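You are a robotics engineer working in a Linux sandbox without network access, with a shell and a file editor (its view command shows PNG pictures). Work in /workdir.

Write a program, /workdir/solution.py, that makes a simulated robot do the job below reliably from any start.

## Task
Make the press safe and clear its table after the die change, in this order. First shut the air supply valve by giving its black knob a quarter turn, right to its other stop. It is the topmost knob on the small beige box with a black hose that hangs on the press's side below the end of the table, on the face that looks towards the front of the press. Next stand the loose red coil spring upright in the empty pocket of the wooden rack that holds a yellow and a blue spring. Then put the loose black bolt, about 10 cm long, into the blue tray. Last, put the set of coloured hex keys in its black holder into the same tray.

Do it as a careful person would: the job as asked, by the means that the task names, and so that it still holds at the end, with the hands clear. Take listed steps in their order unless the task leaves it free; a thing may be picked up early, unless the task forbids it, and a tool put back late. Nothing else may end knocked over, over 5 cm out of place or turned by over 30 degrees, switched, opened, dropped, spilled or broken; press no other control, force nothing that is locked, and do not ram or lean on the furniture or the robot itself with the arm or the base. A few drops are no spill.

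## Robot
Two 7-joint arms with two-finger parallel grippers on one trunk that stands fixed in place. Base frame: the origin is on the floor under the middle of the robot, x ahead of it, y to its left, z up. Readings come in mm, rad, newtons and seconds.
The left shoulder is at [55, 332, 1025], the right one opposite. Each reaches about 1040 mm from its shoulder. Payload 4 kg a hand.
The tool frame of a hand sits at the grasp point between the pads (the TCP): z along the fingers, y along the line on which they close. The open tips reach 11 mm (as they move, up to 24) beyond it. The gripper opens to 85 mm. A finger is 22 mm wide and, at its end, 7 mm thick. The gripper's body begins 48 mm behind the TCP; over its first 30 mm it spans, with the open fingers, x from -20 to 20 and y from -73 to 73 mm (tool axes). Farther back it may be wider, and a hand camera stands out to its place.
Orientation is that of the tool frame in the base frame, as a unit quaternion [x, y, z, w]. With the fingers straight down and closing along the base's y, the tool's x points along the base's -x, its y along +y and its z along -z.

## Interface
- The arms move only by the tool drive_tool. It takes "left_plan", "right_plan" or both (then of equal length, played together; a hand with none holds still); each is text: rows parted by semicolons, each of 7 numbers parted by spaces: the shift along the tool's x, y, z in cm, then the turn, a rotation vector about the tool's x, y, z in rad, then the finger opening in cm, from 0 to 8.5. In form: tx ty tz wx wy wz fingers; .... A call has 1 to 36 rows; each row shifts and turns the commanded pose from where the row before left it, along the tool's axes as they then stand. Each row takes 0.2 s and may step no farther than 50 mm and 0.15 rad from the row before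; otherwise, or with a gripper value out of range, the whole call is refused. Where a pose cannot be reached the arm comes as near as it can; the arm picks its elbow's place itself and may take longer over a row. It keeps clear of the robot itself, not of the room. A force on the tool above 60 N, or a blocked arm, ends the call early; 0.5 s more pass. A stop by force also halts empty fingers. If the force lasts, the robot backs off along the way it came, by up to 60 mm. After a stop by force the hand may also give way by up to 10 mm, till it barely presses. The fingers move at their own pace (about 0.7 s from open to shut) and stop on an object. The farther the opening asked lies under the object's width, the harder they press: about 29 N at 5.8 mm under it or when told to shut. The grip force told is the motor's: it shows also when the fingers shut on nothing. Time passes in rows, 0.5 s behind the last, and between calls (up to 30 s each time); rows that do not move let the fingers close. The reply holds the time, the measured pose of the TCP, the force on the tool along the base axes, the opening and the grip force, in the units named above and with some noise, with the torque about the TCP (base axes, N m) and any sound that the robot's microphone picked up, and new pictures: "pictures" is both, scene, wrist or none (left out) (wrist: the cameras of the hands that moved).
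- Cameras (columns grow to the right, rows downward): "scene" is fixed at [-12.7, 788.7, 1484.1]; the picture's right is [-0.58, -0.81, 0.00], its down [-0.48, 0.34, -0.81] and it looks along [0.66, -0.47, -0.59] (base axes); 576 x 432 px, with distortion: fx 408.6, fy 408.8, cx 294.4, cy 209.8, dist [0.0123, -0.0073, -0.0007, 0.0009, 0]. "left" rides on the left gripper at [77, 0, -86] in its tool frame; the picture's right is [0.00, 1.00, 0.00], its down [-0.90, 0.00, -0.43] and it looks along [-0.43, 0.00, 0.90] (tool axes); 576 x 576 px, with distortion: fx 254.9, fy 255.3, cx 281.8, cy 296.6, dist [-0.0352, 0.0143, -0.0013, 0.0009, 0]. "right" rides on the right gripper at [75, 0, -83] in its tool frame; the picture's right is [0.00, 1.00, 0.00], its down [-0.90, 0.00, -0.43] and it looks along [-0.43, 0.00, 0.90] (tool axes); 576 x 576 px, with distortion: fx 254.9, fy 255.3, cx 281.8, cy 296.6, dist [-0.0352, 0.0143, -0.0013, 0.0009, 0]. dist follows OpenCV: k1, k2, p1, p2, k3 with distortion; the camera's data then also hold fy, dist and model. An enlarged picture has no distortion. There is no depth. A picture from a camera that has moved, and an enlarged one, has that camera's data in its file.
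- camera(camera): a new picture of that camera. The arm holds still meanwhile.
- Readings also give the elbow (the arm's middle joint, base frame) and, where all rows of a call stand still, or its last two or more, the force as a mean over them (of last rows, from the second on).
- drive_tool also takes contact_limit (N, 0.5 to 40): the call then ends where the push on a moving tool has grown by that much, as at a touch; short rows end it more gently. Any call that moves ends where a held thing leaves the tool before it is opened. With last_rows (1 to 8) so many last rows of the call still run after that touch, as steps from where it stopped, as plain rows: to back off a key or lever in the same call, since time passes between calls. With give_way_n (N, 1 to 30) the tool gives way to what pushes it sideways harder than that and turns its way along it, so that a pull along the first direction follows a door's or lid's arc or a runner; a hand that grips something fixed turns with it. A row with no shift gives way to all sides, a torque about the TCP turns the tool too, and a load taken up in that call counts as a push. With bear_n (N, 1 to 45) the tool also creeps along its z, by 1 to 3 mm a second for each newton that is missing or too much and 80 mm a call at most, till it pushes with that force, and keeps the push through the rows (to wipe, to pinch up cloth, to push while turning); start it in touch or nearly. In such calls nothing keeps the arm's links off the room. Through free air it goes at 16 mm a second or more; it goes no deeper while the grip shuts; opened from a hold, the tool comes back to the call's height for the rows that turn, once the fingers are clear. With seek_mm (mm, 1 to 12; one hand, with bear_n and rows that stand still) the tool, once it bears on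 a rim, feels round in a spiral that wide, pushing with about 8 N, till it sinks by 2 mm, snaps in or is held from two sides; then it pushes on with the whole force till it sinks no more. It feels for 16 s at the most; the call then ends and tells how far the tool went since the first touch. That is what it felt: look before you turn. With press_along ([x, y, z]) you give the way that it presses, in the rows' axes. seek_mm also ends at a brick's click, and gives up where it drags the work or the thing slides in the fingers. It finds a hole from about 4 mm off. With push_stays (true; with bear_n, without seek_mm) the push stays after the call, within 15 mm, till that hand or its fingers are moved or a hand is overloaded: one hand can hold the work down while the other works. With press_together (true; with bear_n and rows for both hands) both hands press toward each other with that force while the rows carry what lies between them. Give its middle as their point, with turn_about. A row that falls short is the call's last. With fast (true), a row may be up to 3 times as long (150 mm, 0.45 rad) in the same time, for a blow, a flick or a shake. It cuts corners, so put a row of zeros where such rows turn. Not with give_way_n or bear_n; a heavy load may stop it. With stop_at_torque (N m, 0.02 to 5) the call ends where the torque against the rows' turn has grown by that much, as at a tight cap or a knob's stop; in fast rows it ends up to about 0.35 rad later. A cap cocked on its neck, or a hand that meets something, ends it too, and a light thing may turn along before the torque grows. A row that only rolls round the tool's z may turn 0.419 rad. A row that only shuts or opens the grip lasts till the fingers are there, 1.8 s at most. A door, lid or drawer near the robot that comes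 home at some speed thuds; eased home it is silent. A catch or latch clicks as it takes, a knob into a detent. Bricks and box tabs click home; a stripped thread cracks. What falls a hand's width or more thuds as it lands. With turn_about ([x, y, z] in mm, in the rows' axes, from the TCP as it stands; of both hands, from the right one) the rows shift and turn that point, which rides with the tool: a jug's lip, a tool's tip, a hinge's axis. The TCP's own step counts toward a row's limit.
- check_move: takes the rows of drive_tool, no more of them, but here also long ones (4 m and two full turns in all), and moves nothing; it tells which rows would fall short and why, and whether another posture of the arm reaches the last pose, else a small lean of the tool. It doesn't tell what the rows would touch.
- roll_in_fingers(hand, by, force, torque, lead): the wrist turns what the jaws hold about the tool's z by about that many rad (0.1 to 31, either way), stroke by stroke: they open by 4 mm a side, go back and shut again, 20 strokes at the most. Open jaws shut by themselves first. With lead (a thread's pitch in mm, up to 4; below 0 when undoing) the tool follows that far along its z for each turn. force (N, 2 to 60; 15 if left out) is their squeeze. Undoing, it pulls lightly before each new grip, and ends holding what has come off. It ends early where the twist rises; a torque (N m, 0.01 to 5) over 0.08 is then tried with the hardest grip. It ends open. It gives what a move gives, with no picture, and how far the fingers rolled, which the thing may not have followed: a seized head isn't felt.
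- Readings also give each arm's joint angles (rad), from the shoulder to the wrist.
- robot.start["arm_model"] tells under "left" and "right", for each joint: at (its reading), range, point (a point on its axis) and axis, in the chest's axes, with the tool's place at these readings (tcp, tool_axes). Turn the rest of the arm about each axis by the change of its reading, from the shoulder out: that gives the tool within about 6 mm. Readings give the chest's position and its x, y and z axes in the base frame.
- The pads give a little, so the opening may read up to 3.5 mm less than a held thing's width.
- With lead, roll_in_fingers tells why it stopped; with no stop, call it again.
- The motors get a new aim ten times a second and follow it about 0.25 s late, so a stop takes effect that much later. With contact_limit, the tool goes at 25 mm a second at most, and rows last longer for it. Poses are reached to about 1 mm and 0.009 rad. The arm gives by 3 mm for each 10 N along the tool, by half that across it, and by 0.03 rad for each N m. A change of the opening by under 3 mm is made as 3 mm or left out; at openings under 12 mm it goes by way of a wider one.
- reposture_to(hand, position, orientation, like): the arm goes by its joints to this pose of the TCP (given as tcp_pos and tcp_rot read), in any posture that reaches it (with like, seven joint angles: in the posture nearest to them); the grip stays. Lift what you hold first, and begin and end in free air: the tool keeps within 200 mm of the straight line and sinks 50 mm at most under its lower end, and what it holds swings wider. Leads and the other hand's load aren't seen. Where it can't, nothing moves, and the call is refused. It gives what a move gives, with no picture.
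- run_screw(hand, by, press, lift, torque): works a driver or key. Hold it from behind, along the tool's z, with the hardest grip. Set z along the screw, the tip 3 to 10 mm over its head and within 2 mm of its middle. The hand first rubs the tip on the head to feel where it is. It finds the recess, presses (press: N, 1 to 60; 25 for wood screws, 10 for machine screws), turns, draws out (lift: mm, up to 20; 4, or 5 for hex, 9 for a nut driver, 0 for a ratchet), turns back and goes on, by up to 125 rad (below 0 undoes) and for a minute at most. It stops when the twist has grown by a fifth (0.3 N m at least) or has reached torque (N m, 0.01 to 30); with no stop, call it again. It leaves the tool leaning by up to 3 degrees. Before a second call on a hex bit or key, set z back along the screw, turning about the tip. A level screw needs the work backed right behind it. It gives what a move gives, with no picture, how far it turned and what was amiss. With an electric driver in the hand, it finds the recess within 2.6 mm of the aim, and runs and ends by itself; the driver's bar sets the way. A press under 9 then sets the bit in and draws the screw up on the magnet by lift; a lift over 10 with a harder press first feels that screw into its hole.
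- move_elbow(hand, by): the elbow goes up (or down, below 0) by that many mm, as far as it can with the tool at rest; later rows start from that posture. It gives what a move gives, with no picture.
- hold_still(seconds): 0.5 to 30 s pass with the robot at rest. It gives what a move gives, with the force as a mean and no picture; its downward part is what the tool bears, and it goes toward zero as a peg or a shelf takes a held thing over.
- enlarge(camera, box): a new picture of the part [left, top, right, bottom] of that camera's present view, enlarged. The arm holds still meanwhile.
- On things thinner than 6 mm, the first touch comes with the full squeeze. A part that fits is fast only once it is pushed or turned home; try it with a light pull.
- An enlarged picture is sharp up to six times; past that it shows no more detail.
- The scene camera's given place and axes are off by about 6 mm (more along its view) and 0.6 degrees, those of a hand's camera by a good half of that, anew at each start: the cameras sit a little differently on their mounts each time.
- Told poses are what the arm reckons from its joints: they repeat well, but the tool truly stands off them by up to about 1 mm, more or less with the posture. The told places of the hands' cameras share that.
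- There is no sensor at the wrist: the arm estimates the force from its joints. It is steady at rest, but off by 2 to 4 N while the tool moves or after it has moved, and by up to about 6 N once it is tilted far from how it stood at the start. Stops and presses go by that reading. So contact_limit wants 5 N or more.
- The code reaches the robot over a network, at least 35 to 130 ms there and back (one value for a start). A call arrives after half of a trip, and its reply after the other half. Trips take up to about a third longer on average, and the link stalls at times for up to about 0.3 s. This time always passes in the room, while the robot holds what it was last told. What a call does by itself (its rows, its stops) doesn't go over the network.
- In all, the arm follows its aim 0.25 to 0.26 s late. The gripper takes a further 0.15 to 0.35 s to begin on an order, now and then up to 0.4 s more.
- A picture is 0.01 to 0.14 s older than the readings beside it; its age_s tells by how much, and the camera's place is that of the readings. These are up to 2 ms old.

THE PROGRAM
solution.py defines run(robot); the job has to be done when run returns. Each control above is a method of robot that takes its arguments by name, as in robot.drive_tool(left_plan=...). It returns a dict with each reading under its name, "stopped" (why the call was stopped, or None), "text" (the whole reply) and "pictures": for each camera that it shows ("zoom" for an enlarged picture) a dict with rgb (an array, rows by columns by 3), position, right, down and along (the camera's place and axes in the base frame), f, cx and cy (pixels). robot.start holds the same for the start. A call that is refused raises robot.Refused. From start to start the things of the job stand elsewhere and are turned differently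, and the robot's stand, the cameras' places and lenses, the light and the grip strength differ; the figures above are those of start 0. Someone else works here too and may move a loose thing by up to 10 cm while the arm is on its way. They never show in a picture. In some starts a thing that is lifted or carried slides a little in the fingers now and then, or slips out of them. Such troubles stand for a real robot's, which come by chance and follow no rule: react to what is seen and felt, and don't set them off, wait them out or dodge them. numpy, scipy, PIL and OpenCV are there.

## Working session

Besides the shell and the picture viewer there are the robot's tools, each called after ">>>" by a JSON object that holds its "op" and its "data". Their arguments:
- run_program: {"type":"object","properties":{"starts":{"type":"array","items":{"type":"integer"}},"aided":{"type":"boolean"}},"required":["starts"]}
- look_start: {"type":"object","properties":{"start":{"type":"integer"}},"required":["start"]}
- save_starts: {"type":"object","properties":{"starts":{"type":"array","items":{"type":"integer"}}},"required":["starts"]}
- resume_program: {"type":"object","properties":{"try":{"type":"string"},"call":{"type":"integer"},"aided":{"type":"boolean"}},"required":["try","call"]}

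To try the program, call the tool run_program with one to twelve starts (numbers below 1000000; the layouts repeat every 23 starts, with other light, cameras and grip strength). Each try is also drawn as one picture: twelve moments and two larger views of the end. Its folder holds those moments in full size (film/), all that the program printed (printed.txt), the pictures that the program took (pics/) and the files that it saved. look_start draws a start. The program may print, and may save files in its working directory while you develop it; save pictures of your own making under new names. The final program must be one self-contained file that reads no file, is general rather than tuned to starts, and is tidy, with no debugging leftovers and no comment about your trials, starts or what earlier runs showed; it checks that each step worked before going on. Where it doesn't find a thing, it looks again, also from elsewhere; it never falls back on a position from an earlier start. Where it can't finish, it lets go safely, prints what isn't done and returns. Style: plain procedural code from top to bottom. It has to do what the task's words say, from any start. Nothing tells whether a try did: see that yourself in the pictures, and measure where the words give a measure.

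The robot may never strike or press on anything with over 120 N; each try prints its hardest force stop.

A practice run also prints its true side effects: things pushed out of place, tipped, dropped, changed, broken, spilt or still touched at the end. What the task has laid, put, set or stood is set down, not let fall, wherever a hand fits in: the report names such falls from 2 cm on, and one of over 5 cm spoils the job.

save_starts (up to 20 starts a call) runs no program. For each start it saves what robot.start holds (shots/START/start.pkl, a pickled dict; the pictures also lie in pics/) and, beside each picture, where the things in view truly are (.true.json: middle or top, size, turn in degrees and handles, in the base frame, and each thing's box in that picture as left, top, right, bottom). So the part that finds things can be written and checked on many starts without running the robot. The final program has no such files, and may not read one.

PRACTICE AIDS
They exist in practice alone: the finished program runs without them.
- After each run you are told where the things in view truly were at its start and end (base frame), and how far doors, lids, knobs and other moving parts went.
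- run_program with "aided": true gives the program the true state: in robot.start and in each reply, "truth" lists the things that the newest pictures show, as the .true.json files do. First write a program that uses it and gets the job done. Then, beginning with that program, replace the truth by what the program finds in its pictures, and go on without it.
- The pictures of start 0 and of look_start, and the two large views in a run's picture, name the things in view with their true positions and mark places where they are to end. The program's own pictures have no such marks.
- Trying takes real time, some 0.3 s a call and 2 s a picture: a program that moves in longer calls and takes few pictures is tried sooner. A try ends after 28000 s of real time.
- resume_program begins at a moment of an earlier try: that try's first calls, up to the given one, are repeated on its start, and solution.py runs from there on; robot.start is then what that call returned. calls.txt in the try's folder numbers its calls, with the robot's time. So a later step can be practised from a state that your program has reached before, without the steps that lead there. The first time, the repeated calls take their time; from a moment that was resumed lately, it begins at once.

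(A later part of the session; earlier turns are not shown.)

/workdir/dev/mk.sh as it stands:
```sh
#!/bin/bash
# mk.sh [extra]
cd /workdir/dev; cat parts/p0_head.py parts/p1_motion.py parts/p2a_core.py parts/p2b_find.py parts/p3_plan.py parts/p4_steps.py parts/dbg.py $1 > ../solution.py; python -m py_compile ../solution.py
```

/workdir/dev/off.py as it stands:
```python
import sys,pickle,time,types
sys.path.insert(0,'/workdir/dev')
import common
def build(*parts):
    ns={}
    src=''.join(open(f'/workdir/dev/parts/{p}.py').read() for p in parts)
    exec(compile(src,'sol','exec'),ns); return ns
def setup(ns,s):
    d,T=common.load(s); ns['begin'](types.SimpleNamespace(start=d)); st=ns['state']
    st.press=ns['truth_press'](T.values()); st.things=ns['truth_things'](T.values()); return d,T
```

```bash
cd /workdir/dev; cat parts/p3_plan.py
```

```text
# ---------------------------------------------------------------- planning a pick and a place

def stands(name, pose):
    """Whether a long thing stands on its end."""
    return abs(pose[2, 0 if name == "keys" else 2]) > 0.8


def footing(name, pose):
    """The level frame under the middle of a thing; x runs along the thing where that lies."""
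    balls = thing_balls(name)
    centres = apply(pose, balls[:, :3])
    along = pose[:3, 0 if (name == "keys") != stands(name, pose) else 2]
    floor = max((centres[:, 2] - balls[:, 3]).min(), TABLE_Z)
    return make_pose((*middle(name, pose)[:2], floor), turn("z", np.arctan2(along[1], along[0])))


def plain_rest(name, pose):
    """The pose on a level frame without slots that is most like the way a thing rests now."""
    poses = [rest.pose for rest in rests(name, USUAL_RESTS[name] + ODD_RESTS[name]) if not rest.favour]
    return max(poses, key=lambda rest: rest[2, :3] @ pose[2, :3])


def grips(name, pose, skew):
    """Ways to take a thing: the tool's poses in the thing's frame before and after the fingers shut, their openings
    at those times, a cost, and a number that is the same for grips that hold the thing alike. The shutting fingers
    may turn a lying thing by up to skew (degrees)."""
    frame, ends, askew = footing(name, pose), (0, np.pi), 0
    axis = middle(name, pose)[2] - frame[2, 3]
    on_edge = name == "keys" and abs(pose[2, 1]) > 0.7
    width = {"spring": 2 * SPRING_RADIUS, "bolt": 2 * BOLT_RADIUS, "keys": KEYS_SIZE[1 + on_edge], "tray": 3.0}[name]
    if name == "tray":
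        side, along, tilt, roll = grid(np.arange(4), np.linspace(-1, 1, 15), np.radians(np.arange(-65, 66, 5)), ends)
        run, out = TRAY_SIZE[side % 2] / 2, TRAY_SIZE[1 - side % 2] / 2
        frame, spot = pose, spin("z", side * np.pi / 2) @ shift(along * (run - 26), out - 2, TRAY_SIZE[2] - 6)
        cost, kinds = np.abs(tilt), np.arange(len(side))
    elif stands(name, pose):
        azimuths = np.radians(np.arange(0, 360, 90 if name == "keys" else 10))
        azimuth, tilt, roll = grid(azimuths, np.radians(np.arange(10, 71, 5)), [0])
        spot = spin("z", azimuth) @ shift(z=2 * axis - 20)
        cost, kinds = 0.5 * np.abs(tilt - 0.5), tilt
    else:
        leans = [0] if name == "keys" else np.radians((0, -15, 15, -28, 28))
        skews, tilts = np.radians(np.arange(-skew, skew + 1, 10)), np.radians(np.arange(0, 66, 5))
        end, along, lean, askew, tilt, roll = grid(ends, (-32, -16, 0, 16), leans, skews, tilts, ends)
        lift = np.maximum(4 + 12 * np.cos(tilt) + 11 * np.sin(tilt) - axis, 0) + 0.3 * width * np.abs(lean)
        spot = spin("z", end) @ shift(along, 0, axis) @ spin("x", lean) @ shift(z=lift)
        cost = 4 * askew ** 2 + np.abs(along) / 30 + 0.5 * tilt + 2 * np.abs(lean)
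        kinds = np.round(1000 * along + 100 * tilt + 100 * roll + 7 * lean + (name == "bolt") * end, 2)
    spot, pad = np.linalg.inv(pose) @ frame @ spot, shift(z=12 - finger_tip(width))
    return SimpleNamespace(before=spot @ make_pose(rotation=pointing(askew, tilt, roll)) @ pad,
                           after=spot @ make_pose(rotation=pointing(0, tilt, roll)) @ pad,
                           open=min(width + 28 + (skew > 10) * 22, 85), shut=width, cost=cost, kinds=kinds)


def backed(tools, length):
    """Tool poses on the way back from a grip, which runs between straight up and back along the fingers."""
    return make_pose(unit((0, 0, 1) - tools[..., :3, 2]) * length) @ tools


def tool_cost(hand, tools, widths, solids):
    """How awkward and how tight each tool pose is, with its way in; infinite where it is out of reach or touches."""
    cost = np.full(len(tools), np.inf)
    reach = stretch(hand, tools)
    outward = unit((tools[:, :3, 3] - shoulder(hand)) * (1, 1, 0))
    facing = np.sum(outward * (tools[:, :3, 2] + tools[:, :3, 0]), 1)
    rows = np.flatnonzero((reach < STRETCH) & (reach > 330) & (facing > -0.8) & (tools[:, 2, 2] < -0.2))
    gaps = np.full(len(tools), 20.0)
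    for width, back in [(width, 0) for width in widths] + [(widths[0], back) for back in (15, 35, 60, 90)]:
        gaps[rows] = np.minimum(gaps[rows], balls_gap(backed(tools[rows], back), hand_balls(width), solids, 20.0))
        rows = rows[gaps[rows] > 3]
    cost[rows] = (12 / gaps + np.maximum(reach - 690, 0) / 30 + 0.7 * (1.4 - facing))[rows]
    for tried in state.tried:
        cost += 2 * (np.linalg.norm((tools - tried)[:, :3] * (60, 60, 60, 1), axis=(1, 2)) < 25)
    return cost


def pick_costs(name, hand, ways, things):
    """The cost of each grip on a thing where it is. The shut fingers must miss the table and a bolt's head."""
    picks, parts = things[name] @ ways.before, thing_solids(name, things[name])
    cost = ways.cost + tool_cost(hand, picks, (ways.open,), room_solids((name, "table"), things) + parts)
    rows = np.flatnonzero(np.isfinite(cost))
    missed = [furniture("table")] + (parts[1:] if name == "bolt" else [])
    cost[rows[balls_gap(picks[rows], hand_balls(ways.shut), missed) < 2]] = np.inf
    return cost


def load_balls(name, grip, width):
    """Balls in the tool frame that fill the hand and the thing that it holds."""
    load = thing_balls(name)
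    load[:, :3] = apply(np.linalg.inv(grip), load[:, :3])
    return np.vstack([hand_balls(width), load])


def carry_way(hand, balls, pick, place, solids):
    """The lowest clear way for a loaded tool from its pose to above a place, or None."""
    for rise in range(0, 170, 10):
        height = max(pick[2, 3], place[2, 3]) + rise
        way = [pick, at_height(pick, height), at_height(place, height)]
        if stretch(hand, np.array(way)).max() > STRETCH + 3:
            return None
        if balls_gap(between([way[1], *way[1:]], 12, 0.1), balls, solids, 25.0).min() > 18:
            return way
    return None


def riders(things):
    """The names of the things that lie in the tray."""
    return [name for name in ("bolt", "keys") if name in things and "tray" in things and in_tray(name, things)]


def plan_move(name, goals, goal_cost, things, skew=0):
    """The best way to take a thing from where it is to one of the goal poses, or None."""
    if not len(goals):
        return None
    ways, best = grips(name, things[name], skew), None
    picks, solids = things[name] @ ways.before, room_solids((name,), things)
    others = room_solids((name, "table", *(riders(things) if name == "tray" else ())), things)
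    for hand in HANDS:
        cost = pick_costs(name, hand, ways, things) + 0.3 * (hand != state.busy)
        if name == "tray":
            cost += (110 - (picks - things[name])[:, :3, 3] @ unit((goals[0] - things[name])[:3, 3])) / 80
            cost[stretch(hand, goals[:, None] @ ways.after).min(0) > STRETCH] = np.inf
        order = np.argsort(cost)[:np.isfinite(cost).sum()]
        for index in order[np.sort(np.unique(ways.kinds[order], return_index=True)[1])][:40]:
            if best and cost[index] + goal_cost.min() + 0.6 > best.cost:
                break
            places = goals @ ways.after[index]
            total = cost[index] + goal_cost + tool_cost(hand, places, (ways.shut + RELEASE, ways.shut), others)
            for choice in np.argsort(total)[:3]:
                if total[choice] >= (best.cost - 0.1 if best else np.inf):
                    break
                pick, place, load = picks[index], places[choice], load_balls(name, ways.after[index], ways.shut)
                way = [pick] if name == "tray" else carry_way(hand, load, pick, place, solids)
                if way is None:
                    continue
                joints = best_posture(hand, [backed(pick, HOVER), *way, place, backed(place, 90)], solids)
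                if joints is not None:
                    best = SimpleNamespace(name=name, hand=hand, before=ways.before[index], after=ways.after[index],
                                           open=ways.open, shut=ways.shut, goal=goals[choice], height=way[-1][2, 3],
                                           joints=joints, cost=total[choice])
                    break
    return best


def pocket(things):
    """The frame on the floor of the rack's free pocket."""
    return things["rack"] @ shift(-POCKET_PITCH, 0, POCKET_FLOOR)


def pocket_goals(things):
    """The poses in which the spring stands in the free pocket, on either end, and their costs."""
    goals = pocket(things) @ spin("z", np.radians(np.arange(0, 360, 5)))
    goals = np.concatenate([goals, goals @ shift(z=SPRING_LENGTH) @ spin("x", np.pi)])
    return goals, np.zeros(len(goals))


def tray_goals(name, things):
    """Poses in which a thing rests on the tray's floor, clear of its walls and of what is in it, and their costs."""
    x, y, yaw = grid(np.arange(-48, 49, 12), np.arange(-75, 76, 15), np.radians(np.arange(0, 360, 10)))
    goals = things["tray"] @ shift(x, y, TRAY_FLOOR) @ spin("z", yaw) @ plain_rest(name, things[name])
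    solids = thing_solids("tray", things["tray"])[:4]
    solids += [solid for other in riders(things) if other != name for solid in thing_solids(other, things[other])]
    gaps = balls_gap(goals, thing_balls(name), solids, 25.0)
    cost = 20 / np.maximum(gaps, 1)
    if name == "bolt":
        cost += (75 - np.abs(y)) / 10 + (48 - np.abs(x)) / 60
    return goals[gaps > 7], cost[gaps > 7]


def tray_pulls(things):
    """The states of the table after the tray is drawn towards the robot by more and more."""
    tray = things["tray"]
    room = apply(np.linalg.inv(state.press), tray[:3, 3])[0] - FURNITURE["table"][0] - 100
    straighten = np.clip(wrap(np.pi / 2 - heading(tray), np.pi), -0.5, 0.5)
    pulls = np.arange((room - 25) % 55 + 25, room + 1, 55)
    for pull, (side, angle) in product(pulls, ((0, 0), (-0.25, 0), (-0.15, straighten))):
        move = make_pose(state.press[:3, :3] @ (-pull, side * pull, 0)) @ tray @ spin("z", angle) @ np.linalg.inv(tray)
        yield {name: move @ pose if name in ("tray", *riders(things)) else pose for name, pose in things.items()}


def staging_goals(name, things):
    """Free places on the table, clear of its slots and of the tray's way, where a hand can take a thing steeply."""
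    x, y, yaw = grid(np.arange(90, 340, 25), np.arange(-220, -70, 25), np.radians(np.arange(0, 360, 15)))
    frames = state.press @ shift(x, y, TABLE_Z) @ spin("z", yaw)
    goals = frames @ plain_rest(name, things[name])
    solids = room_solids((name, "table"), things)
    solids += [solid for pulled in list(tray_pulls(things))[::2] for solid in thing_solids("tray", pulled["tray"])]
    slots = [box(state.press, (x - 5, x + 5, -640, 200, 800, 1000)) for x in (15, *SLOTS)]
    gaps = balls_gap(goals, thing_balls(name), solids + slots, 50.0)
    moved = np.linalg.norm(goals - things[name], axis=(1, 2)) > 30
    cost = np.min([tool_cost(hand, frames @ make_pose((0, 0, 30), pointing(end, tilt)), (64,), solids) + 3 * tilt
                   for hand, end, tilt in product(HANDS, (0, np.pi), (0.25, 0.45, 0.6))], 0) + 20 / np.maximum(gaps, 1)
    good = (gaps > 12) & moved & np.isfinite(cost)
    return goals[good], cost[good]


def plan_tray_pull(name, things):
    """A move of the tray towards the robot after which a hand can set a thing down in it, or None."""
    solids = room_solids(("tray", "table", *riders(things)), things)
    for pulled in tray_pulls(things):
        if balls_gap(between([things["tray"], pulled["tray"]], 20, 1), thing_balls("tray"), solids)[1:].min() < 4:
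            continue
        onward = plan_move(name, *tray_goals(name, pulled), pulled, 10)
        plan = onward and onward.cost < state.tolerated and plan_move("tray", pulled["tray"][None], np.zeros(1), things)
        if plan:
            return plan
    return None


def drag_touches(name, pose, solids):
    """Ways to put the fingertips on top of a lying thing, shut or spread along it: hand, opening, poses and costs."""
    frame = footing(name, pose)
    half = {"spring": SPRING_RADIUS, "bolt": BOLT_RADIUS, "keys": KEYS_SIZE[2] / 2}[name]
    top = at_height(frame, middle(name, pose)[2] + half)
    for width, alongs, azimuths in ((0, (-30, 0, 30), np.arange(0, 360, 15)), (SPREAD, (0,), (90, 270))):
        along, azimuth, tilt = grid(alongs, np.radians(azimuths), np.radians(np.arange(20, 73, 4)))
        tools = top @ shift(along) @ make_pose(rotation=pointing(azimuth, tilt)) @ shift(11, 0, -finger_tip(width))
        for hand in HANDS:
            looking = tool_cost(hand, backed(tools, NEAR), (SPREAD,), solids) / 10
            yield hand, width, tools, tool_cost(hand, tools, (width,), solids) + looking + tilt + np.abs(along) / 30


def drag_tracks(name, things, solids):
    """Clear tracks for a lying thing that keep it out of the slots: its moves along each, its turn, and a cost that
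    tells how hard it is to take at the end."""
    pose, frame = things[name], footing(name, things[name])
    ways, start, share = grips(name, pose, 30), np.linalg.inv(state.press) @ frame, np.linspace(0, 1, 8)
    for back, side, angle in product((0, 35, 70, 105), (-50, 0, 50, 100, 150), np.radians((0, -20, 20, -40, 40))):
        track, length = shift(-back * share, side * share) @ start @ spin("z", angle * share), np.hypot(back, side)
        astride = np.abs(track[:, 0, 3, None] - SLOTS).min(1) < SLOT_WIDTH - 50 * np.abs(track[:, 0, 0])
        moves = state.press @ track @ np.linalg.inv(frame)
        if length < 30 + 55 * abs(angle) or astride[1:].any() or track[-1, 0, 3] < 90:
            continue
        if np.all(balls_gap(moves[1:] @ pose, thing_balls(name), solids) >= np.minimum(2 * np.arange(1, 8), 6)):
            cost = min(pick_costs(name, hand, ways, {**things, name: moves[-1] @ pose}).min() for hand in HANDS)
            remote = 12 + np.hypot(*(track[-1, :2, 3] - (270, -130))) / 20
            yield moves, angle, min(cost, remote) + length / 150 + abs(angle)


def plan_drag(name, things):
    """A slide of a lying thing under lightly pressing fingertips to where a hand can take it, or None.
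    It takes two spread tips to turn the thing on the way."""
    pose, solids = things[name], room_solids((name, "table"), things)
    if stands(name, pose):
        return None
    touches, best, least = list(drag_touches(name, pose, solids)), None, np.inf
    for (moves, angle, later), (hand, width, tools, cost) in product(drag_tracks(name, things, solids), touches):
        rows = np.flatnonzero(later + cost < least)
        if (angle and not width) or not len(rows):
            continue
        underway = np.max([tool_cost(hand, move @ tools[rows], (width,), solids) for move in moves[[2, 4, 7]]], 0)
        total = later + cost[rows] + underway
        if total.min() < least:
            way = moves @ tools[rows[np.argmin(total)]]
            joints = best_posture(hand, [backed(way[0], HOVER), *way, backed(way[-1], 90)], solids)
            if joints is not None:
                least = total.min()
                best = SimpleNamespace(name=name, hand=hand, before=np.linalg.inv(pose) @ way[0], after=None,
                                       open=SPREAD, shut=width, goal=moves[-1] @ pose, joints=joints, cost=least)
    return best


def in_tray(name, things):
    """Whether the middle of a thing lies within the tray's walls and below its rim."""
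    place = apply(np.linalg.inv(things["tray"]), middle(name, things[name]))
    return bool(np.all(np.abs(place) < TRAY_SIZE / (2, 2, 1) - (12, 12, 0)))


def in_pocket(things):
    """Whether the spring stands upright on the floor of the free pocket."""
    place = apply(np.linalg.inv(pocket(things)), middle("spring", things["spring"]))
    return bool(abs(things["spring"][2, 2]) > 0.98 and np.all(np.abs(place - (0, 0, SPRING_LENGTH / 2)) < 12))


def plan_staging(name, things):
    """A move or a drag that leaves a thing where it is easier to take, or None."""
    goals = staging_goals(name, things)
    return plan_move(name, *goals, things, 10) or plan_move(name, *goals, things, 30) or plan_drag(name, things)


def plan_spring(things):
    """A move of the spring into its pocket; where it leans or is hard to take, first one to a better place."""
    leans = 0.1 < abs(things["spring"][2, 2]) < 0.98
    direct = None if leans else plan_move("spring", *pocket_goals(things), things)
    return direct or plan_staging("spring", things)


def plan_into_tray(name, things):
    """The next move that gets a thing into the tray, or nearer to that, or None."""
    direct = plan_move(name, *tray_goals(name, things), things, 10)
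    if direct and direct.cost < state.tolerated:
        return direct
    return plan_tray_pull(name, things) or plan_staging(name, things) or direct


def plan_tray_back(things):
    """A move of the tray to where it stood, or as near to that as a hand gets it."""
    goals = between([things["tray"], state.tray_home], 5, 0.05)[::-1][:5]
    return plan_move("tray", goals, np.arange(len(goals)) * 1.0, things)


def knob_grip(knob, angle, lean):
    """The tool's pose with the pads on the sides of the knob's blade. The lean tells how far the fingers point along
    x and z, which keeps the hand off the press's bed, and which way round the hand is."""
    z = unit(np.array([lean[0], -1, lean[1]]))
    y = unit(np.cross(z, lean[2] * np.array([-np.sin(angle), 0, np.cos(angle)])))
    return knob @ make_pose((0, 25, 0), np.column_stack([np.cross(y, z), y, z])) @ shift(z=8 - finger_tip(12))


def plan_valve(knob):
    """The hand, its lean and its first posture with which the knob is turned with the most room."""
    most, best = 0, None
    for hand, *lean in product(HANDS, (0.2, 0.25, 0.3, 0.35), (0, -0.1, -0.2), (1, -1)):
        grip = knob_grip(knob, KNOB_OPEN, lean)
        poses = [grip @ shift(z=-HOVER), grip, grip @ spin("z", -1.0), grip @ spin("z", -1.8)]
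        room = min(balls_gap(between(poses, 20, 0.1), hand_balls(35), room_solids(("valve box",))).min(), 20)
        joints = best_posture(hand, poses, room_solids()) if room > max(most, 5) else None
        if joints is not None:
            links = arm_gap(hand, follow(hand, joints, poses)[0][0], room_solids()).min()
            score = min(room, links / 2) - 10 * np.hypot(*lean[:2])
            if score > most:
                most, best = score, (hand, lean, joints)
    if best is None:
        raise Trouble("the valve is out of reach")
    return best
```

```bash
cd /workdir/dev; cat parts/p4_steps.py; cat parts/dbg.py
```

```text
# ---------------------------------------------------------------- looking round

def overlook(spot, length):
    """A view of a spot on the table from as steeply above as a hand can get, or None."""
    hands = sorted(HANDS, key=lambda hand: np.linalg.norm(spot - shoulder(hand)))
    for tilt, hand in product(np.radians(np.arange(20, 61, 5)), hands):
        x, y, _ = spot - shoulder(hand)
        pose = make_pose(spot, pointing(np.arctan2(y, x), tilt)) @ shift(-77, 0, 86 - length)
        if stretch(hand, pose) < 700 and balls_gap(pose, hand_balls(85), room_solids())[0] > 50:
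            joints = best_posture(hand, [pose, pose], room_solids())
            if joints is not None:
                bring(hand, joints, 85)
                return look(hand)
    return None


def apart(name, a, b):
    """How far the points of a thing lie apart in two poses, at most."""
    points = thing_balls(name)[:, :3] if name != "rack" else [(-POCKET_PITCH, 0, 0), (POCKET_PITCH, 0, 0)]
    return np.linalg.norm(apply(a, points) - apply(b, points), axis=1).max()


def renew(name, pose):
    """Keep a new pose for a thing; what lies in the tray goes along with the tray."""
    things = state.things
    for rider in riders(things) if name == "tray" else ():
        things[rider] = pose @ np.linalg.inv(things[name]) @ things[rider]
    things[name] = pose
    if name in state.fallen:
        state.fallen[name] = middle(name, pose)
        if pose[2, 2] > 0.99:
            del state.fallen[name]


def sight(name, view):
    """A thing's pose, or None. One that turns up in a new place, cut off by the picture, is looked at once more."""
    known = state.things.get(name)
    seen = locate(name, view, known)
    if seen is None or (known is not None and apart(name, seen, known) <= MOVED):
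        return seen
    _, share = agreement(view, thing_outline(name), seen, 1.5)
    better = overlook(middle(name, seen), 430) if share < 0.9 else None
    again = better and locate(name, better, seen if known is None else known)
    return seen if again is None else again


def take_stock(needed):
    """Look over the table for the loose things, and from other places for the needed ones that did not show."""
    things, missing = state.things, ["rack", "tray", "spring", "keys", "bolt"]
    spots = [(apply(state.press, (x, y, TABLE_Z)), length) for x, y, length in VANTAGES]
    spots[1:1] = [(place, 260) for name, place in state.fallen.items() if name in needed]
    for spot, length in spots:
        view = overlook(spot, length)
        for name in list(missing) if view else ():
            seen = sight(name, view)
            if name in riders(things) and (seen is None or not in_tray(name, {**things, name: seen})):
                seen = things[name]
            if seen is not None:
                missing.remove(name)
                if name not in things or apart(name, seen, things[name]) > MOVED:
                    renew(name, seen)
        if not set(missing) & set(needed):
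            return
    raise Trouble("could not find the " + " and the ".join(name for name in missing if name in needed))


def survey():
    """Calibrate the hands' cameras and find the press, looking farther to the sides if need be."""
    for hand in HANDS:
        park(hand)
        set_fingers(hand, 85)
    views = calibrate("left") + calibrate("right")
    state.press = find_press(views)
    if state.press is None:
        state.press = find_press([glance(view, (0.2, pan, 0)) for view, pan in zip(views, (0.3, -0.3, 0.3, -0.3))])
    if state.press is None:
        raise Trouble("could not find the press's table")


# ---------------------------------------------------------------- handling

def close_in(plan):
    """Bring the hand near to a thing, looking at it on the way. False if it is not where the plan has it."""
    name, hand, things = plan.name, plan.hand, state.things
    planned = things[name]
    bring(hand, plan.joints, plan.open)
    for back in (HOVER, NEAR):
        drive(hand, [backed(things[name] @ plan.before, back)], step=25)
        seen = locate(name, look(hand), things[name])
        if seen is None:
            state.tried.append(planned @ plan.before)
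        else:
            renew(name, seen)
        if seen is None or apart(name, seen, planned) > MOVED:
            drive(hand, [backed(planned @ plan.before, HOVER)], step=25)
            return False
    return True


def holds(plan):
    """Whether the thing is between the fingers; where these do not press, they are shut again first."""
    if state.reading[plan.hand + "_gripper_force"] < 8:
        set_fingers(plan.hand, 0)
    return abs(opening(plan.hand) - plan.shut) < min(12, plan.shut - 1)


def grasp(plan):
    """Go the last bit and shut the fingers. False if something was in the way or they hold nothing."""
    if drive(plan.hand, [state.things[plan.name] @ plan.before], step=10, contact_limit=10):
        return False
    set_fingers(plan.hand, 0)
    return holds(plan)


def lower(hand, place):
    """Let the tool down on a place until it meets something. Gives how far above the place it stopped."""
    if not drive(hand, [shift(z=10) @ place], step=10, contact_limit=8):
        drive(hand, [shift(z=-10) @ place], step=2, contact_limit=6)
    return tool_pose(hand)[2, 3] - place[2, 3]


def seen_past_load(plan, anchor):
    """The pose of the rack or the tray that the hand is over, or None."""
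    held = thing_solids(plan.name, tool_pose(plan.hand) @ np.linalg.inv(plan.after))
    return locate(anchor, behind(look(plan.hand), held), state.things[anchor])


def set_down(plan, anchor):
    """Lower the held thing on its goal, which goes with the anchor. False, with the hand up, where it won't go."""
    name, hand, things, goal, over = plan.name, plan.hand, state.things, plan.goal, tool_pose(plan.hand)
    if anchor:
        planned, seen = things[anchor], seen_past_load(plan, anchor)
        if seen is None:
            drive(hand, [backed(over, 100)], step=25)
            seen = seen_past_load(plan, anchor)
            drive(hand, [over], step=25)
        if seen is None:
            state.tried.append(goal @ plan.after)
        else:
            renew(anchor, seen)
        if seen is None or apart(anchor, seen, planned) > MOVED:
            return False
        goal = seen @ np.linalg.inv(planned) @ goal
    for x, y in NUDGES if anchor == "rack" else NUDGES[:1]:
        place = make_pose(state.press[:3, :3] @ (x, y, 0)) @ goal @ plan.after
        drive(hand, [at_height(place, tool_pose(hand)[2, 3])], step=10)
        if lower(hand, place) < (20 if anchor == "rack" else 30) or not holds(plan):
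            things[name] = goal
            return True
        drive(hand, [shift(z=8) @ tool_pose(hand)])
    state.tried.append(goal @ plan.after)
    drive(hand, [at_height(tool_pose(hand), plan.height)], step=20)
    return False


def carry(plan):
    """Lift the held thing, take it over to its goal and set it down; failing that, set it down where it was."""
    hand, pick, origin = plan.hand, tool_pose(plan.hand), state.things[plan.name]
    after = {**state.things, plan.name: plan.goal}
    anchor = "rack" if plan.name == "spring" and in_pocket(after) else "tray" if plan.name in riders(after) else None
    stop = (drive(hand, [at_height(pick, plan.height)], step=20)
            or drive(hand, [at_height(plan.goal @ plan.after, plan.height)], step=30))
    if holds(plan) and (stop or not set_down(plan, anchor)) and holds(plan):
        drive(hand, [at_height(pick, plan.height)], step=30)
        if holds(plan):
            lower(hand, pick)
    if not holds(plan):
        state.things[plan.name] = make_pose((tool_pose(hand) - pick)[:3, 3] * (1, 1, 0)) @ origin


def slide(plan):
    """Draw the held tray over the table bit by bit, tipped back so that its front does not catch in the slots.
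    Where it catches all the same, which holds the hand back and prises the fingers apart, it is left a bit short."""
    hand, width = plan.hand, opening(plan.hand)
    reached = tool_pose(hand) @ np.linalg.inv(plan.after)
    way = np.concatenate([[reached], between([reached, plan.goal], 20, 0.1)])
    ahead = unit((plan.goal - reached)[:3, 3] * (1, 1, 0))
    rears = make_pose(way[:, :3, 3] - np.outer(np.abs(ahead @ way[:, :3, :2]) @ (TRAY_SIZE[:2] / 2 - 12), ahead))
    asked, *tools = rears @ twist(TRAY_TIP * np.cross(ahead, (0, 0, 1))) @ np.linalg.inv(rears) @ way @ plan.after
    drive(hand, [asked], swing=0.03)
    for pose, tool in zip(way[1:], tools):
        stop = drive(hand, [tool], step=7, swing=0.03, origin=asked, contact_limit=12)
        asked = tool_pose(hand) if stop else tool
        if stop or np.hypot(*(tool - tool_pose(hand))[:2, 3]) > 4 or opening(hand) > width + 3:
            state.tried.append(reached @ plan.before)
            break
        reached = pose
    renew("tray", make_pose((*reached[:2, 3], TABLE_Z), turn("z", heading(reached))))
    drive(hand, [state.things["tray"] @ plan.after], step=7, swing=0.03, origin=asked, contact_limit=15)


def drag(plan):
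    """Put the fingertips on top of a thing and draw it along."""
    hand, start = plan.hand, state.things[plan.name] @ plan.before
    state.tried.append(start)
    set_fingers(hand, plan.shut)
    if not drive(hand, [shift(z=14) @ start], step=10, contact_limit=10) and abs(lower(hand, start)) < 8:
        goal = at_height(plan.goal @ plan.before, tool_pose(hand)[2, 3])
        drive(hand, [goal], step=4, swing=0.04, bear_n=10, press_along=(-start[2, :3]).tolist())
        state.things[plan.name] = plan.goal


def perform(plan):
    """Carry out a plan, leave the hand clear and see where the thing has got to."""
    name, hand, things = plan.name, plan.hand, state.things
    if name == "tray" and state.tray_home is None:
        state.tray_home = things[name]
    if plan.after is None:
        drag(plan)
    elif grasp(plan):
        (slide if name == "tray" else carry)(plan)
    else:
        state.tried.append(things[name] @ plan.before)
    if plan.after is not None and state.width[hand] == 0 and opening(hand) > 1:
        set_fingers(hand, opening(hand) + RELEASE)
    drive(hand, [backed(tool_pose(hand), 90)], step=25)
    set_fingers(hand, 85)
    if name != "tray":
        state.fallen[name] = middle(name, things[name])
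    seen = locate(name, look(hand), things[name])
    if seen is not None:
        renew(name, seen)
    elif name != "tray":
        del things[name]


def work(needed, done, choose):
    """Make the chosen moves, looking over the table between them, until the step is seen to be done."""
    take_stock(needed)
    state.tried = []
    for attempt in range(ATTEMPTS):
        if done(state.things):
            return
        state.tolerated = EASY + attempt / 2
        plan = choose(state.things)
        if not plan:
            raise Trouble("no hand can reach it")
        before = state.things[plan.name]
        if close_in(plan):
            perform(plan)
        elif state.things[plan.name] is not before:
            continue
        if not (all(name in state.things for name in needed) and done(state.things)):
            take_stock(needed)
    if not done(state.things):
        raise Trouble("too many attempts failed")


# ---------------------------------------------------------------- the job

def turn_knob(hand, grip):
    """Roll the gripped knob until its stop is felt."""
    for _ in range(4):
        rolled = -heading(np.linalg.inv(grip) @ tool_pose(hand))
        stop = drive(hand, [grip @ spin("z", -min(max(rolled + 0.2, 1.75), 2.0))], swing=0.05, stop_at_torque=0.5)
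        rolled = -heading(np.linalg.inv(grip) @ tool_pose(hand))
        if stop and rolled > KNOB_OPEN - KNOB_SHUT:
            return


def shut_valve():
    """Turn the knob to its other stop, and see from its pointer that it stands there."""
    survey()
    take_stock(())
    knob = state.press @ shift(z=KNOB_Z)
    hand, lean, joints = plan_valve(knob)
    bring(hand, joints, 35)
    start, turned = tool_pose(hand), False
    for back in (HOVER, NEAR, 80, NEAR, 100, NEAR, 70, NEAR):
        drive(hand, [knob_grip(knob, KNOB_OPEN, lean) @ shift(z=-back)], 35, step=25)
        seen = find_knob(look(hand), knob)
        if seen is None:
            continue
        knob, angle = seen
        if turned and abs(angle - KNOB_SHUT) < np.radians(5):
            drive(hand, [start], step=25)
            return
        grip = knob_grip(knob, angle, lean)
        if back == NEAR and not drive(hand, [grip @ shift(z=-25), grip], step=10, contact_limit=10):
            if set_fingers(hand, 11) > 12:
                turn_knob(hand, knob_grip(knob, KNOB_OPEN, lean))
                turned = True
            set_fingers(hand, 35)
        if back == NEAR:
            drive(hand, [tool_pose(hand) @ shift(z=-NEAR)], step=25)
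    drive(hand, [start], step=25)
    raise Trouble("the knob was not seen at its other stop")


def rack_spring():
    work(("rack", "spring"), in_pocket, plan_spring)


def put_in_tray(name):
    work(("tray", name), partial(in_tray, name), partial(plan_into_tray, name))


def tray_is_back(things):
    return apart("tray", things["tray"], state.tray_home) < 30


def put_tray_back():
    if state.tray_home is not None:
        work(("tray",), tray_is_back, plan_tray_back)


def let_go():
    """Set down what a hand may still hold, where it is, and open the fingers."""
    for hand in HANDS:
        if state.width[hand] == 0 and opening(hand) > 1:
            drive(hand, [at_height(tool_pose(hand), TABLE_Z + 15)], step=10, contact_limit=8)
        if state.width[hand] < opening(hand) - 1:
            set_fingers(hand, opening(hand) + RELEASE)
            drive(hand, [tool_pose(hand) @ shift(z=-90)], step=25)


def clear_hands():
    for hand in HANDS:
        park(hand)


def try_step(what, step):
    """Do a step. Where it cannot be done, say so, let go and give False."""
    try:
        step()
    except (Trouble, state.robot.Refused) as trouble:
        print(f"Not done: {what} ({trouble}).")
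        let_go()
        return False
    return True


def run(robot):
    begin(robot)
    going = True
    for what, step in (("shutting the air valve", shut_valve),
                       ("standing the red spring in the rack", rack_spring),
                       ("putting the bolt into the tray", partial(put_in_tray, "bolt")),
                       ("putting the hex keys into the tray", partial(put_in_tray, "keys"))):
        if going:
            going = try_step(what, step)
        else:
            print(f"Not done: {what} (it has to wait for the step before).")
    try_step("sliding the tray back to its place", put_tray_back)
    try_step("taking the hands away", clear_hands)


# ---- development only
import json, time, pickle
np.set_printoptions(precision=2, suppress=True, linewidth=200)
NAMES={'die spring':'spring','short slot bolt':'bolt','parts tray':'tray','hex key set':'keys'}
TILT={}
def truth_things(truth):
    out={}
    for t in truth:
        if t['name'] in NAMES and NAMES[t['name']] not in out and 'foot_top_z' in t:
            c=np.array(t['centre'],float); c[2]=t['foot_top_z'][0]
            out[NAMES[t['name']]]=make_pose(c,turn('z',np.radians(t['yaw'])))
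            TILT[NAMES[t['name']]]=t
        if t['name']=='free spring pocket':
            out['rack']=make_pose(t['top'],turn('z',np.radians(t['yaw']-90)))@shift(POCKET_PITCH,0,-11)
    return out
def truth_press(truth):
    pk=[t for t in truth if t['name']=='free spring pocket'][0]
    R=turn('z',np.radians(pk['yaw']-90))
    return make_pose(np.array(pk['top'])-R@np.array([138.6,-310,911]),R)
def dlog(*a):
    if getattr(state,'ncall',0): print(*a,file=open('debug.txt','a'))
def note(p):
    if isinstance(p,SimpleNamespace):
        kind='drag' if p.after is None else 'move'
        tool=state.things[p.name]@p.before
        t=f"{kind}-{p.name}/{p.hand[0]}/c{p.cost:.0f}/t{np.degrees(np.arccos(-tool[2,2])):.0f}"
        print(t,end=' '); dlog('PLAN',t,'from',state.things[p.name][:3,3],'to',p.goal[:3,3])
    else: dlog('NOTE',p)
import sys
def find_tag():
    f=sys._getframe()
    while f:
        n,L=f.f_code.co_name,f.f_locals
        if n=='_close_in' or n=='close_in' and 'back' in L: return f"{L['name']} back {L['back']:.0f}"
        if n=='set_down': return L['name']+' over'
        if n=='carry': return L['plan'].name+' dropped'
        if n=='perform': return L['name']+' left'
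        if n=='sight': return 'again'
        if n=='take_stock': return 'stock'
        if n=='survey': return 'survey'
        if n=='shut_valve' and 'back' in L: return f"valve back {L['back']:.0f}"
        f=f.f_back
    return ''
_close_in=close_in
def close_in(plan):
    note(plan); return _close_in(plan)
_search=search
def search(*a,**k):
    r=_search(*a,**k); state.found=getattr(state,'found',[])+r; return r
_call=call
LOG=[]
def call(control,**a):
    try:
        r=_call(control,**a)
    except state.robot.Refused as e:
        print('REFUSED',control,e); dlog('REFUSED',control,e); raise
    if 'truth' in r: state.truth=r['truth']
    state.ncall=getattr(state,'ncall',0)+1
    if r.get('pictures'):
        state.tag=find_tag()
        LOG.append(dict(call=state.ncall,tag=getattr(state,'tag',''),truth=r.get('truth'),reading=dict(state.reading),time=r.get('time_s'),
             things=dict(state.things),mount=dict(state.mount),press=state.press,pictures={k:{a:b for a,b in v.items() if a!='rgb'} for k,v in r['pictures'].items()}))
        pickle.dump(LOG,open('log.pkl','wb'))
        dlog(f"  [{state.ncall}] picture",getattr(state,'tag',''),*[f"{k} {middle(k,v).round()} {np.degrees(heading(v)):.0f}" for k,v in truth_things(r.get('truth') or []).items() if k==getattr(state,'tag','').split(' ')[0]])
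    if r['stopped'] and 'left the tool' in r['stopped']: print('SLIP',end=' ')
    if control=='reposture_to' and r['stopped']: print('STOP',r['stopped'],tool_pose(a['hand'])[:3,3],a['position'])
    if control in('drive_tool','reposture_to'):
        h=a.get('hand') or ('left' if 'left_plan' in a else 'right')
        if control=='drive_tool' or r['stopped']:
            p=tool_pose(h)[:3,3]
            dlog(f"  [{state.ncall}] {r['time_s']:.1f} {control[:5]} {h[0]} {p.round(1)} w{opening(h)} g{r[h+'_gripper_force']} F{r[h+'_wrist_force']}",(r['stopped'] or '')[:90],r.get('sound','') or '')
    return r

_locate=locate
def locate(name,view,guess=None):
    state.found=[]; t=time.process_time(); r=_locate(name,view,guess)
    T=truth_things(getattr(state,'truth',None) or []).get(name); err=''
    if r is not None and T is not None:
        D=np.linalg.inv(T)@r; d=(middle(name,r)-middle(name,T))@T[:3,:3]; y=np.degrees(wrap(heading(D),{'spring':1e-6,'bolt':np.pi/2,'tray':np.pi}.get(name,2*np.pi)))
        tilt=TILT.get(name,{}).get('tilt',0)
        if tilt>8: d=middle(name,r)-TILT[name]['centre']; y=0
        err=f"err {d[0]:.1f} {d[1]:.1f} {d[2]:.1f} yaw {y:.1f}"+(' BAD' if np.linalg.norm(d)>10 or abs(y)>10 else '')+(f' tilt {tilt}' if tilt>8 else '')
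    dlog(f"     locate {name}",[round(float(s),2) for s,p in state.found if p is not None],None if r is None else (middle(name,r).round().tolist(),round(np.degrees(heading(r))),'up %.1f'%r[2,2]),err,'' if r is None or guess is None else 'moved %.0f'%apart(name,r,guess),'%.1fs'%(time.process_time()-t))
    return r
_find_press=find_press
def find_press(views):
    r=_find_press(views); state.ncall=getattr(state,'ncall',0)
    dlog('     press',None if r is None else (r[:2,3],np.degrees(heading(r)).round(2)),[] if r is None else [round(float(merit([v],placed(np.linalg.inv(shift(*RACK_SPOT)),table_outline()),r@shift(*RACK_SPOT),3)),2) for v in views],[(m[:3,3],np.degrees(Rotation.from_matrix(m[:3,:3]).as_rotvec())) for m in state.mount.values()])
    return r
_find_knob=find_knob
def find_knob(view,guess):
    global merit
    m=merit; got=[]
    def merit(views,o,p,reach):
        x=m(views,o,p,reach)
        if np.ndim(x)==0: got.append(round(float(x),2))
        return x
    r=_find_knob(view,guess); merit=m; dlog('     knob',None if r is None else (r[0][:3,3],np.degrees(r[1]).round(1)),got); return r
```

```bash
cd /workdir/dev; pkill -f mc.py; sleep 1; grep -c ^OK mc_a.txt mc_b.txt; grep -v ^OK mc_a.txt mc_b.txt; cat k2.py; cat mc.py; ./mk.sh; wc -l ../solution.py
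```

```text
mc_a.txt:32
mc_b.txt:30
mc_b.txt:FAIL 1074 16 keys-36-41 bolt/r/c6/t50 | NONE 17s
from mc import *
seed=int(sys.argv[1]); init(seed,seed>=1000); state.press,state.things,state.tray_home=pickle.load(open(f'mc_fail_{seed}.pkl','rb')); th=state.things
I=np.linalg.inv(state.press)
for k,v in th.items(): print(k,(I@v)[:3,3].round(),np.degrees(heading(I@v)).round(),v[:2,3].round())
for n in ('keys',):
    print('direct',plan_move(n,*tray_goals(n,th),th,10) is not None)
    g=staging_goals(n,th); print('staging goals',len(g[0]))
    for sk in (10,30):
        w=grips(n,th[n],sk); print('picks',[np.isfinite(pick_costs(n,h,w,th)).sum() for h in HANDS])
    print('tracks',len(list(drag_tracks(n,th,room_solids((n,'table'),th)))))
    print('touch',[(h,w,np.isfinite(c).sum()) for h,w,t,c in drag_touches(n,th[n],room_solids((n,'table'),th))])
import sys,pickle,time,types,os
os.environ['OMP_NUM_THREADS']='1'; os.environ['OPENBLAS_NUM_THREADS']='1'
import numpy as np
import off,common
ns=off.build('p0_head','p1_motion','p2a_core','p2b_find','p3_plan','p4_steps','dbg'); globals().update(ns)
def jitter(pose,s,a,rng):
    return shift(*rng.normal(0,s,2))@make_pose(pose[:3,3])@spin('z',np.radians(rng.normal(0,a)))@make_pose(rotation=pose[:3,:3])
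def init(seed,disturb):
    rng=np.random.default_rng(seed); off.setup(ns,seed%23)
    for h in HANDS: state.reading[h+'_joint angles']=LOOKOUT
    M=shift(*rng.uniform(-4,4,2)); state.press=M@state.press
    th=state.things={k:M@v for k,v in state.things.items()}
    th['spring']=pocket(th)
    what=''
    if disturb:
        for _ in range(50):
            n=rng.choice(['bolt','keys','tray'],p=(.4,.4,.2)); a=rng.uniform(0,2*np.pi); r=rng.uniform(30,100)
            p=jitter(shift(r*np.cos(a),r*np.sin(a))@th[n],0,10,rng); q=apply(np.linalg.inv(state.press),p[:3,3]); m=100 if n=='tray' else 45
            if balls_gap(p,thing_balls(n),room_solids((n,'table')))[0]>8 and q[0]>24+m and q[1]<198-m and (n=='tray' or np.abs(q[0]-SLOTS).min()>15):
                th[n]=p; what=f'{n}{r*np.cos(a):+.0f}{r*np.sin(a):+.0f}'; break
    return rng,what
def trial(seed,disturb):
    rng,what=init(seed,disturb); th=state.things; log=[]; ok=True; t0=time.time()
    steps=[(partial(in_tray,n),partial(plan_into_tray,n)) for n in ('bolt','keys')]+[(lambda t:state.tray_home is None or tray_is_back(t),plan_tray_back)]
    for done,choose in steps:
        state.tried=[]
        for attempt in range(10):
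            if done(th): break
            state.tolerated=EASY+attempt/2
            p=choose(th)
            if not p: log.append('NONE'); break
            tool=th[p.name]@p.before
            log.append(f"{'D' if p.after is None else ''}{p.name}/{p.hand[0]}/c{p.cost:.0f}/t{np.degrees(np.arccos(-tool[2,2])):.0f}"+('!' if tool[2,0]<0 else ''))
            if p.name=='tray' and state.tray_home is None: state.tray_home=th['tray']
            state.busy=p.hand
            if p.after is None: state.tried.append(tool)
            renew(p.name,jitter(p.goal,*((6,6) if p.after is None else (3.5,10) if p.name=='bolt' else (2.5,1)),rng))
        if not done(th):
            ok=False; pickle.dump((state.press,th,state.tray_home),open(f'mc_fail_{seed}.pkl','wb')); break
        log.append('|')
    print('OK  ' if ok else 'FAIL',seed,seed%23,what,' '.join(log),f'{time.time()-t0:.0f}s',flush=True)
if __name__=='__main__':
    for seed in (range(int(sys.argv[1]),int(sys.argv[2])) if ',' not in sys.argv[1] else map(int,sys.argv[1].strip(',').split(','))): trial(seed,seed>=1000)
1700 ../solution.py
```

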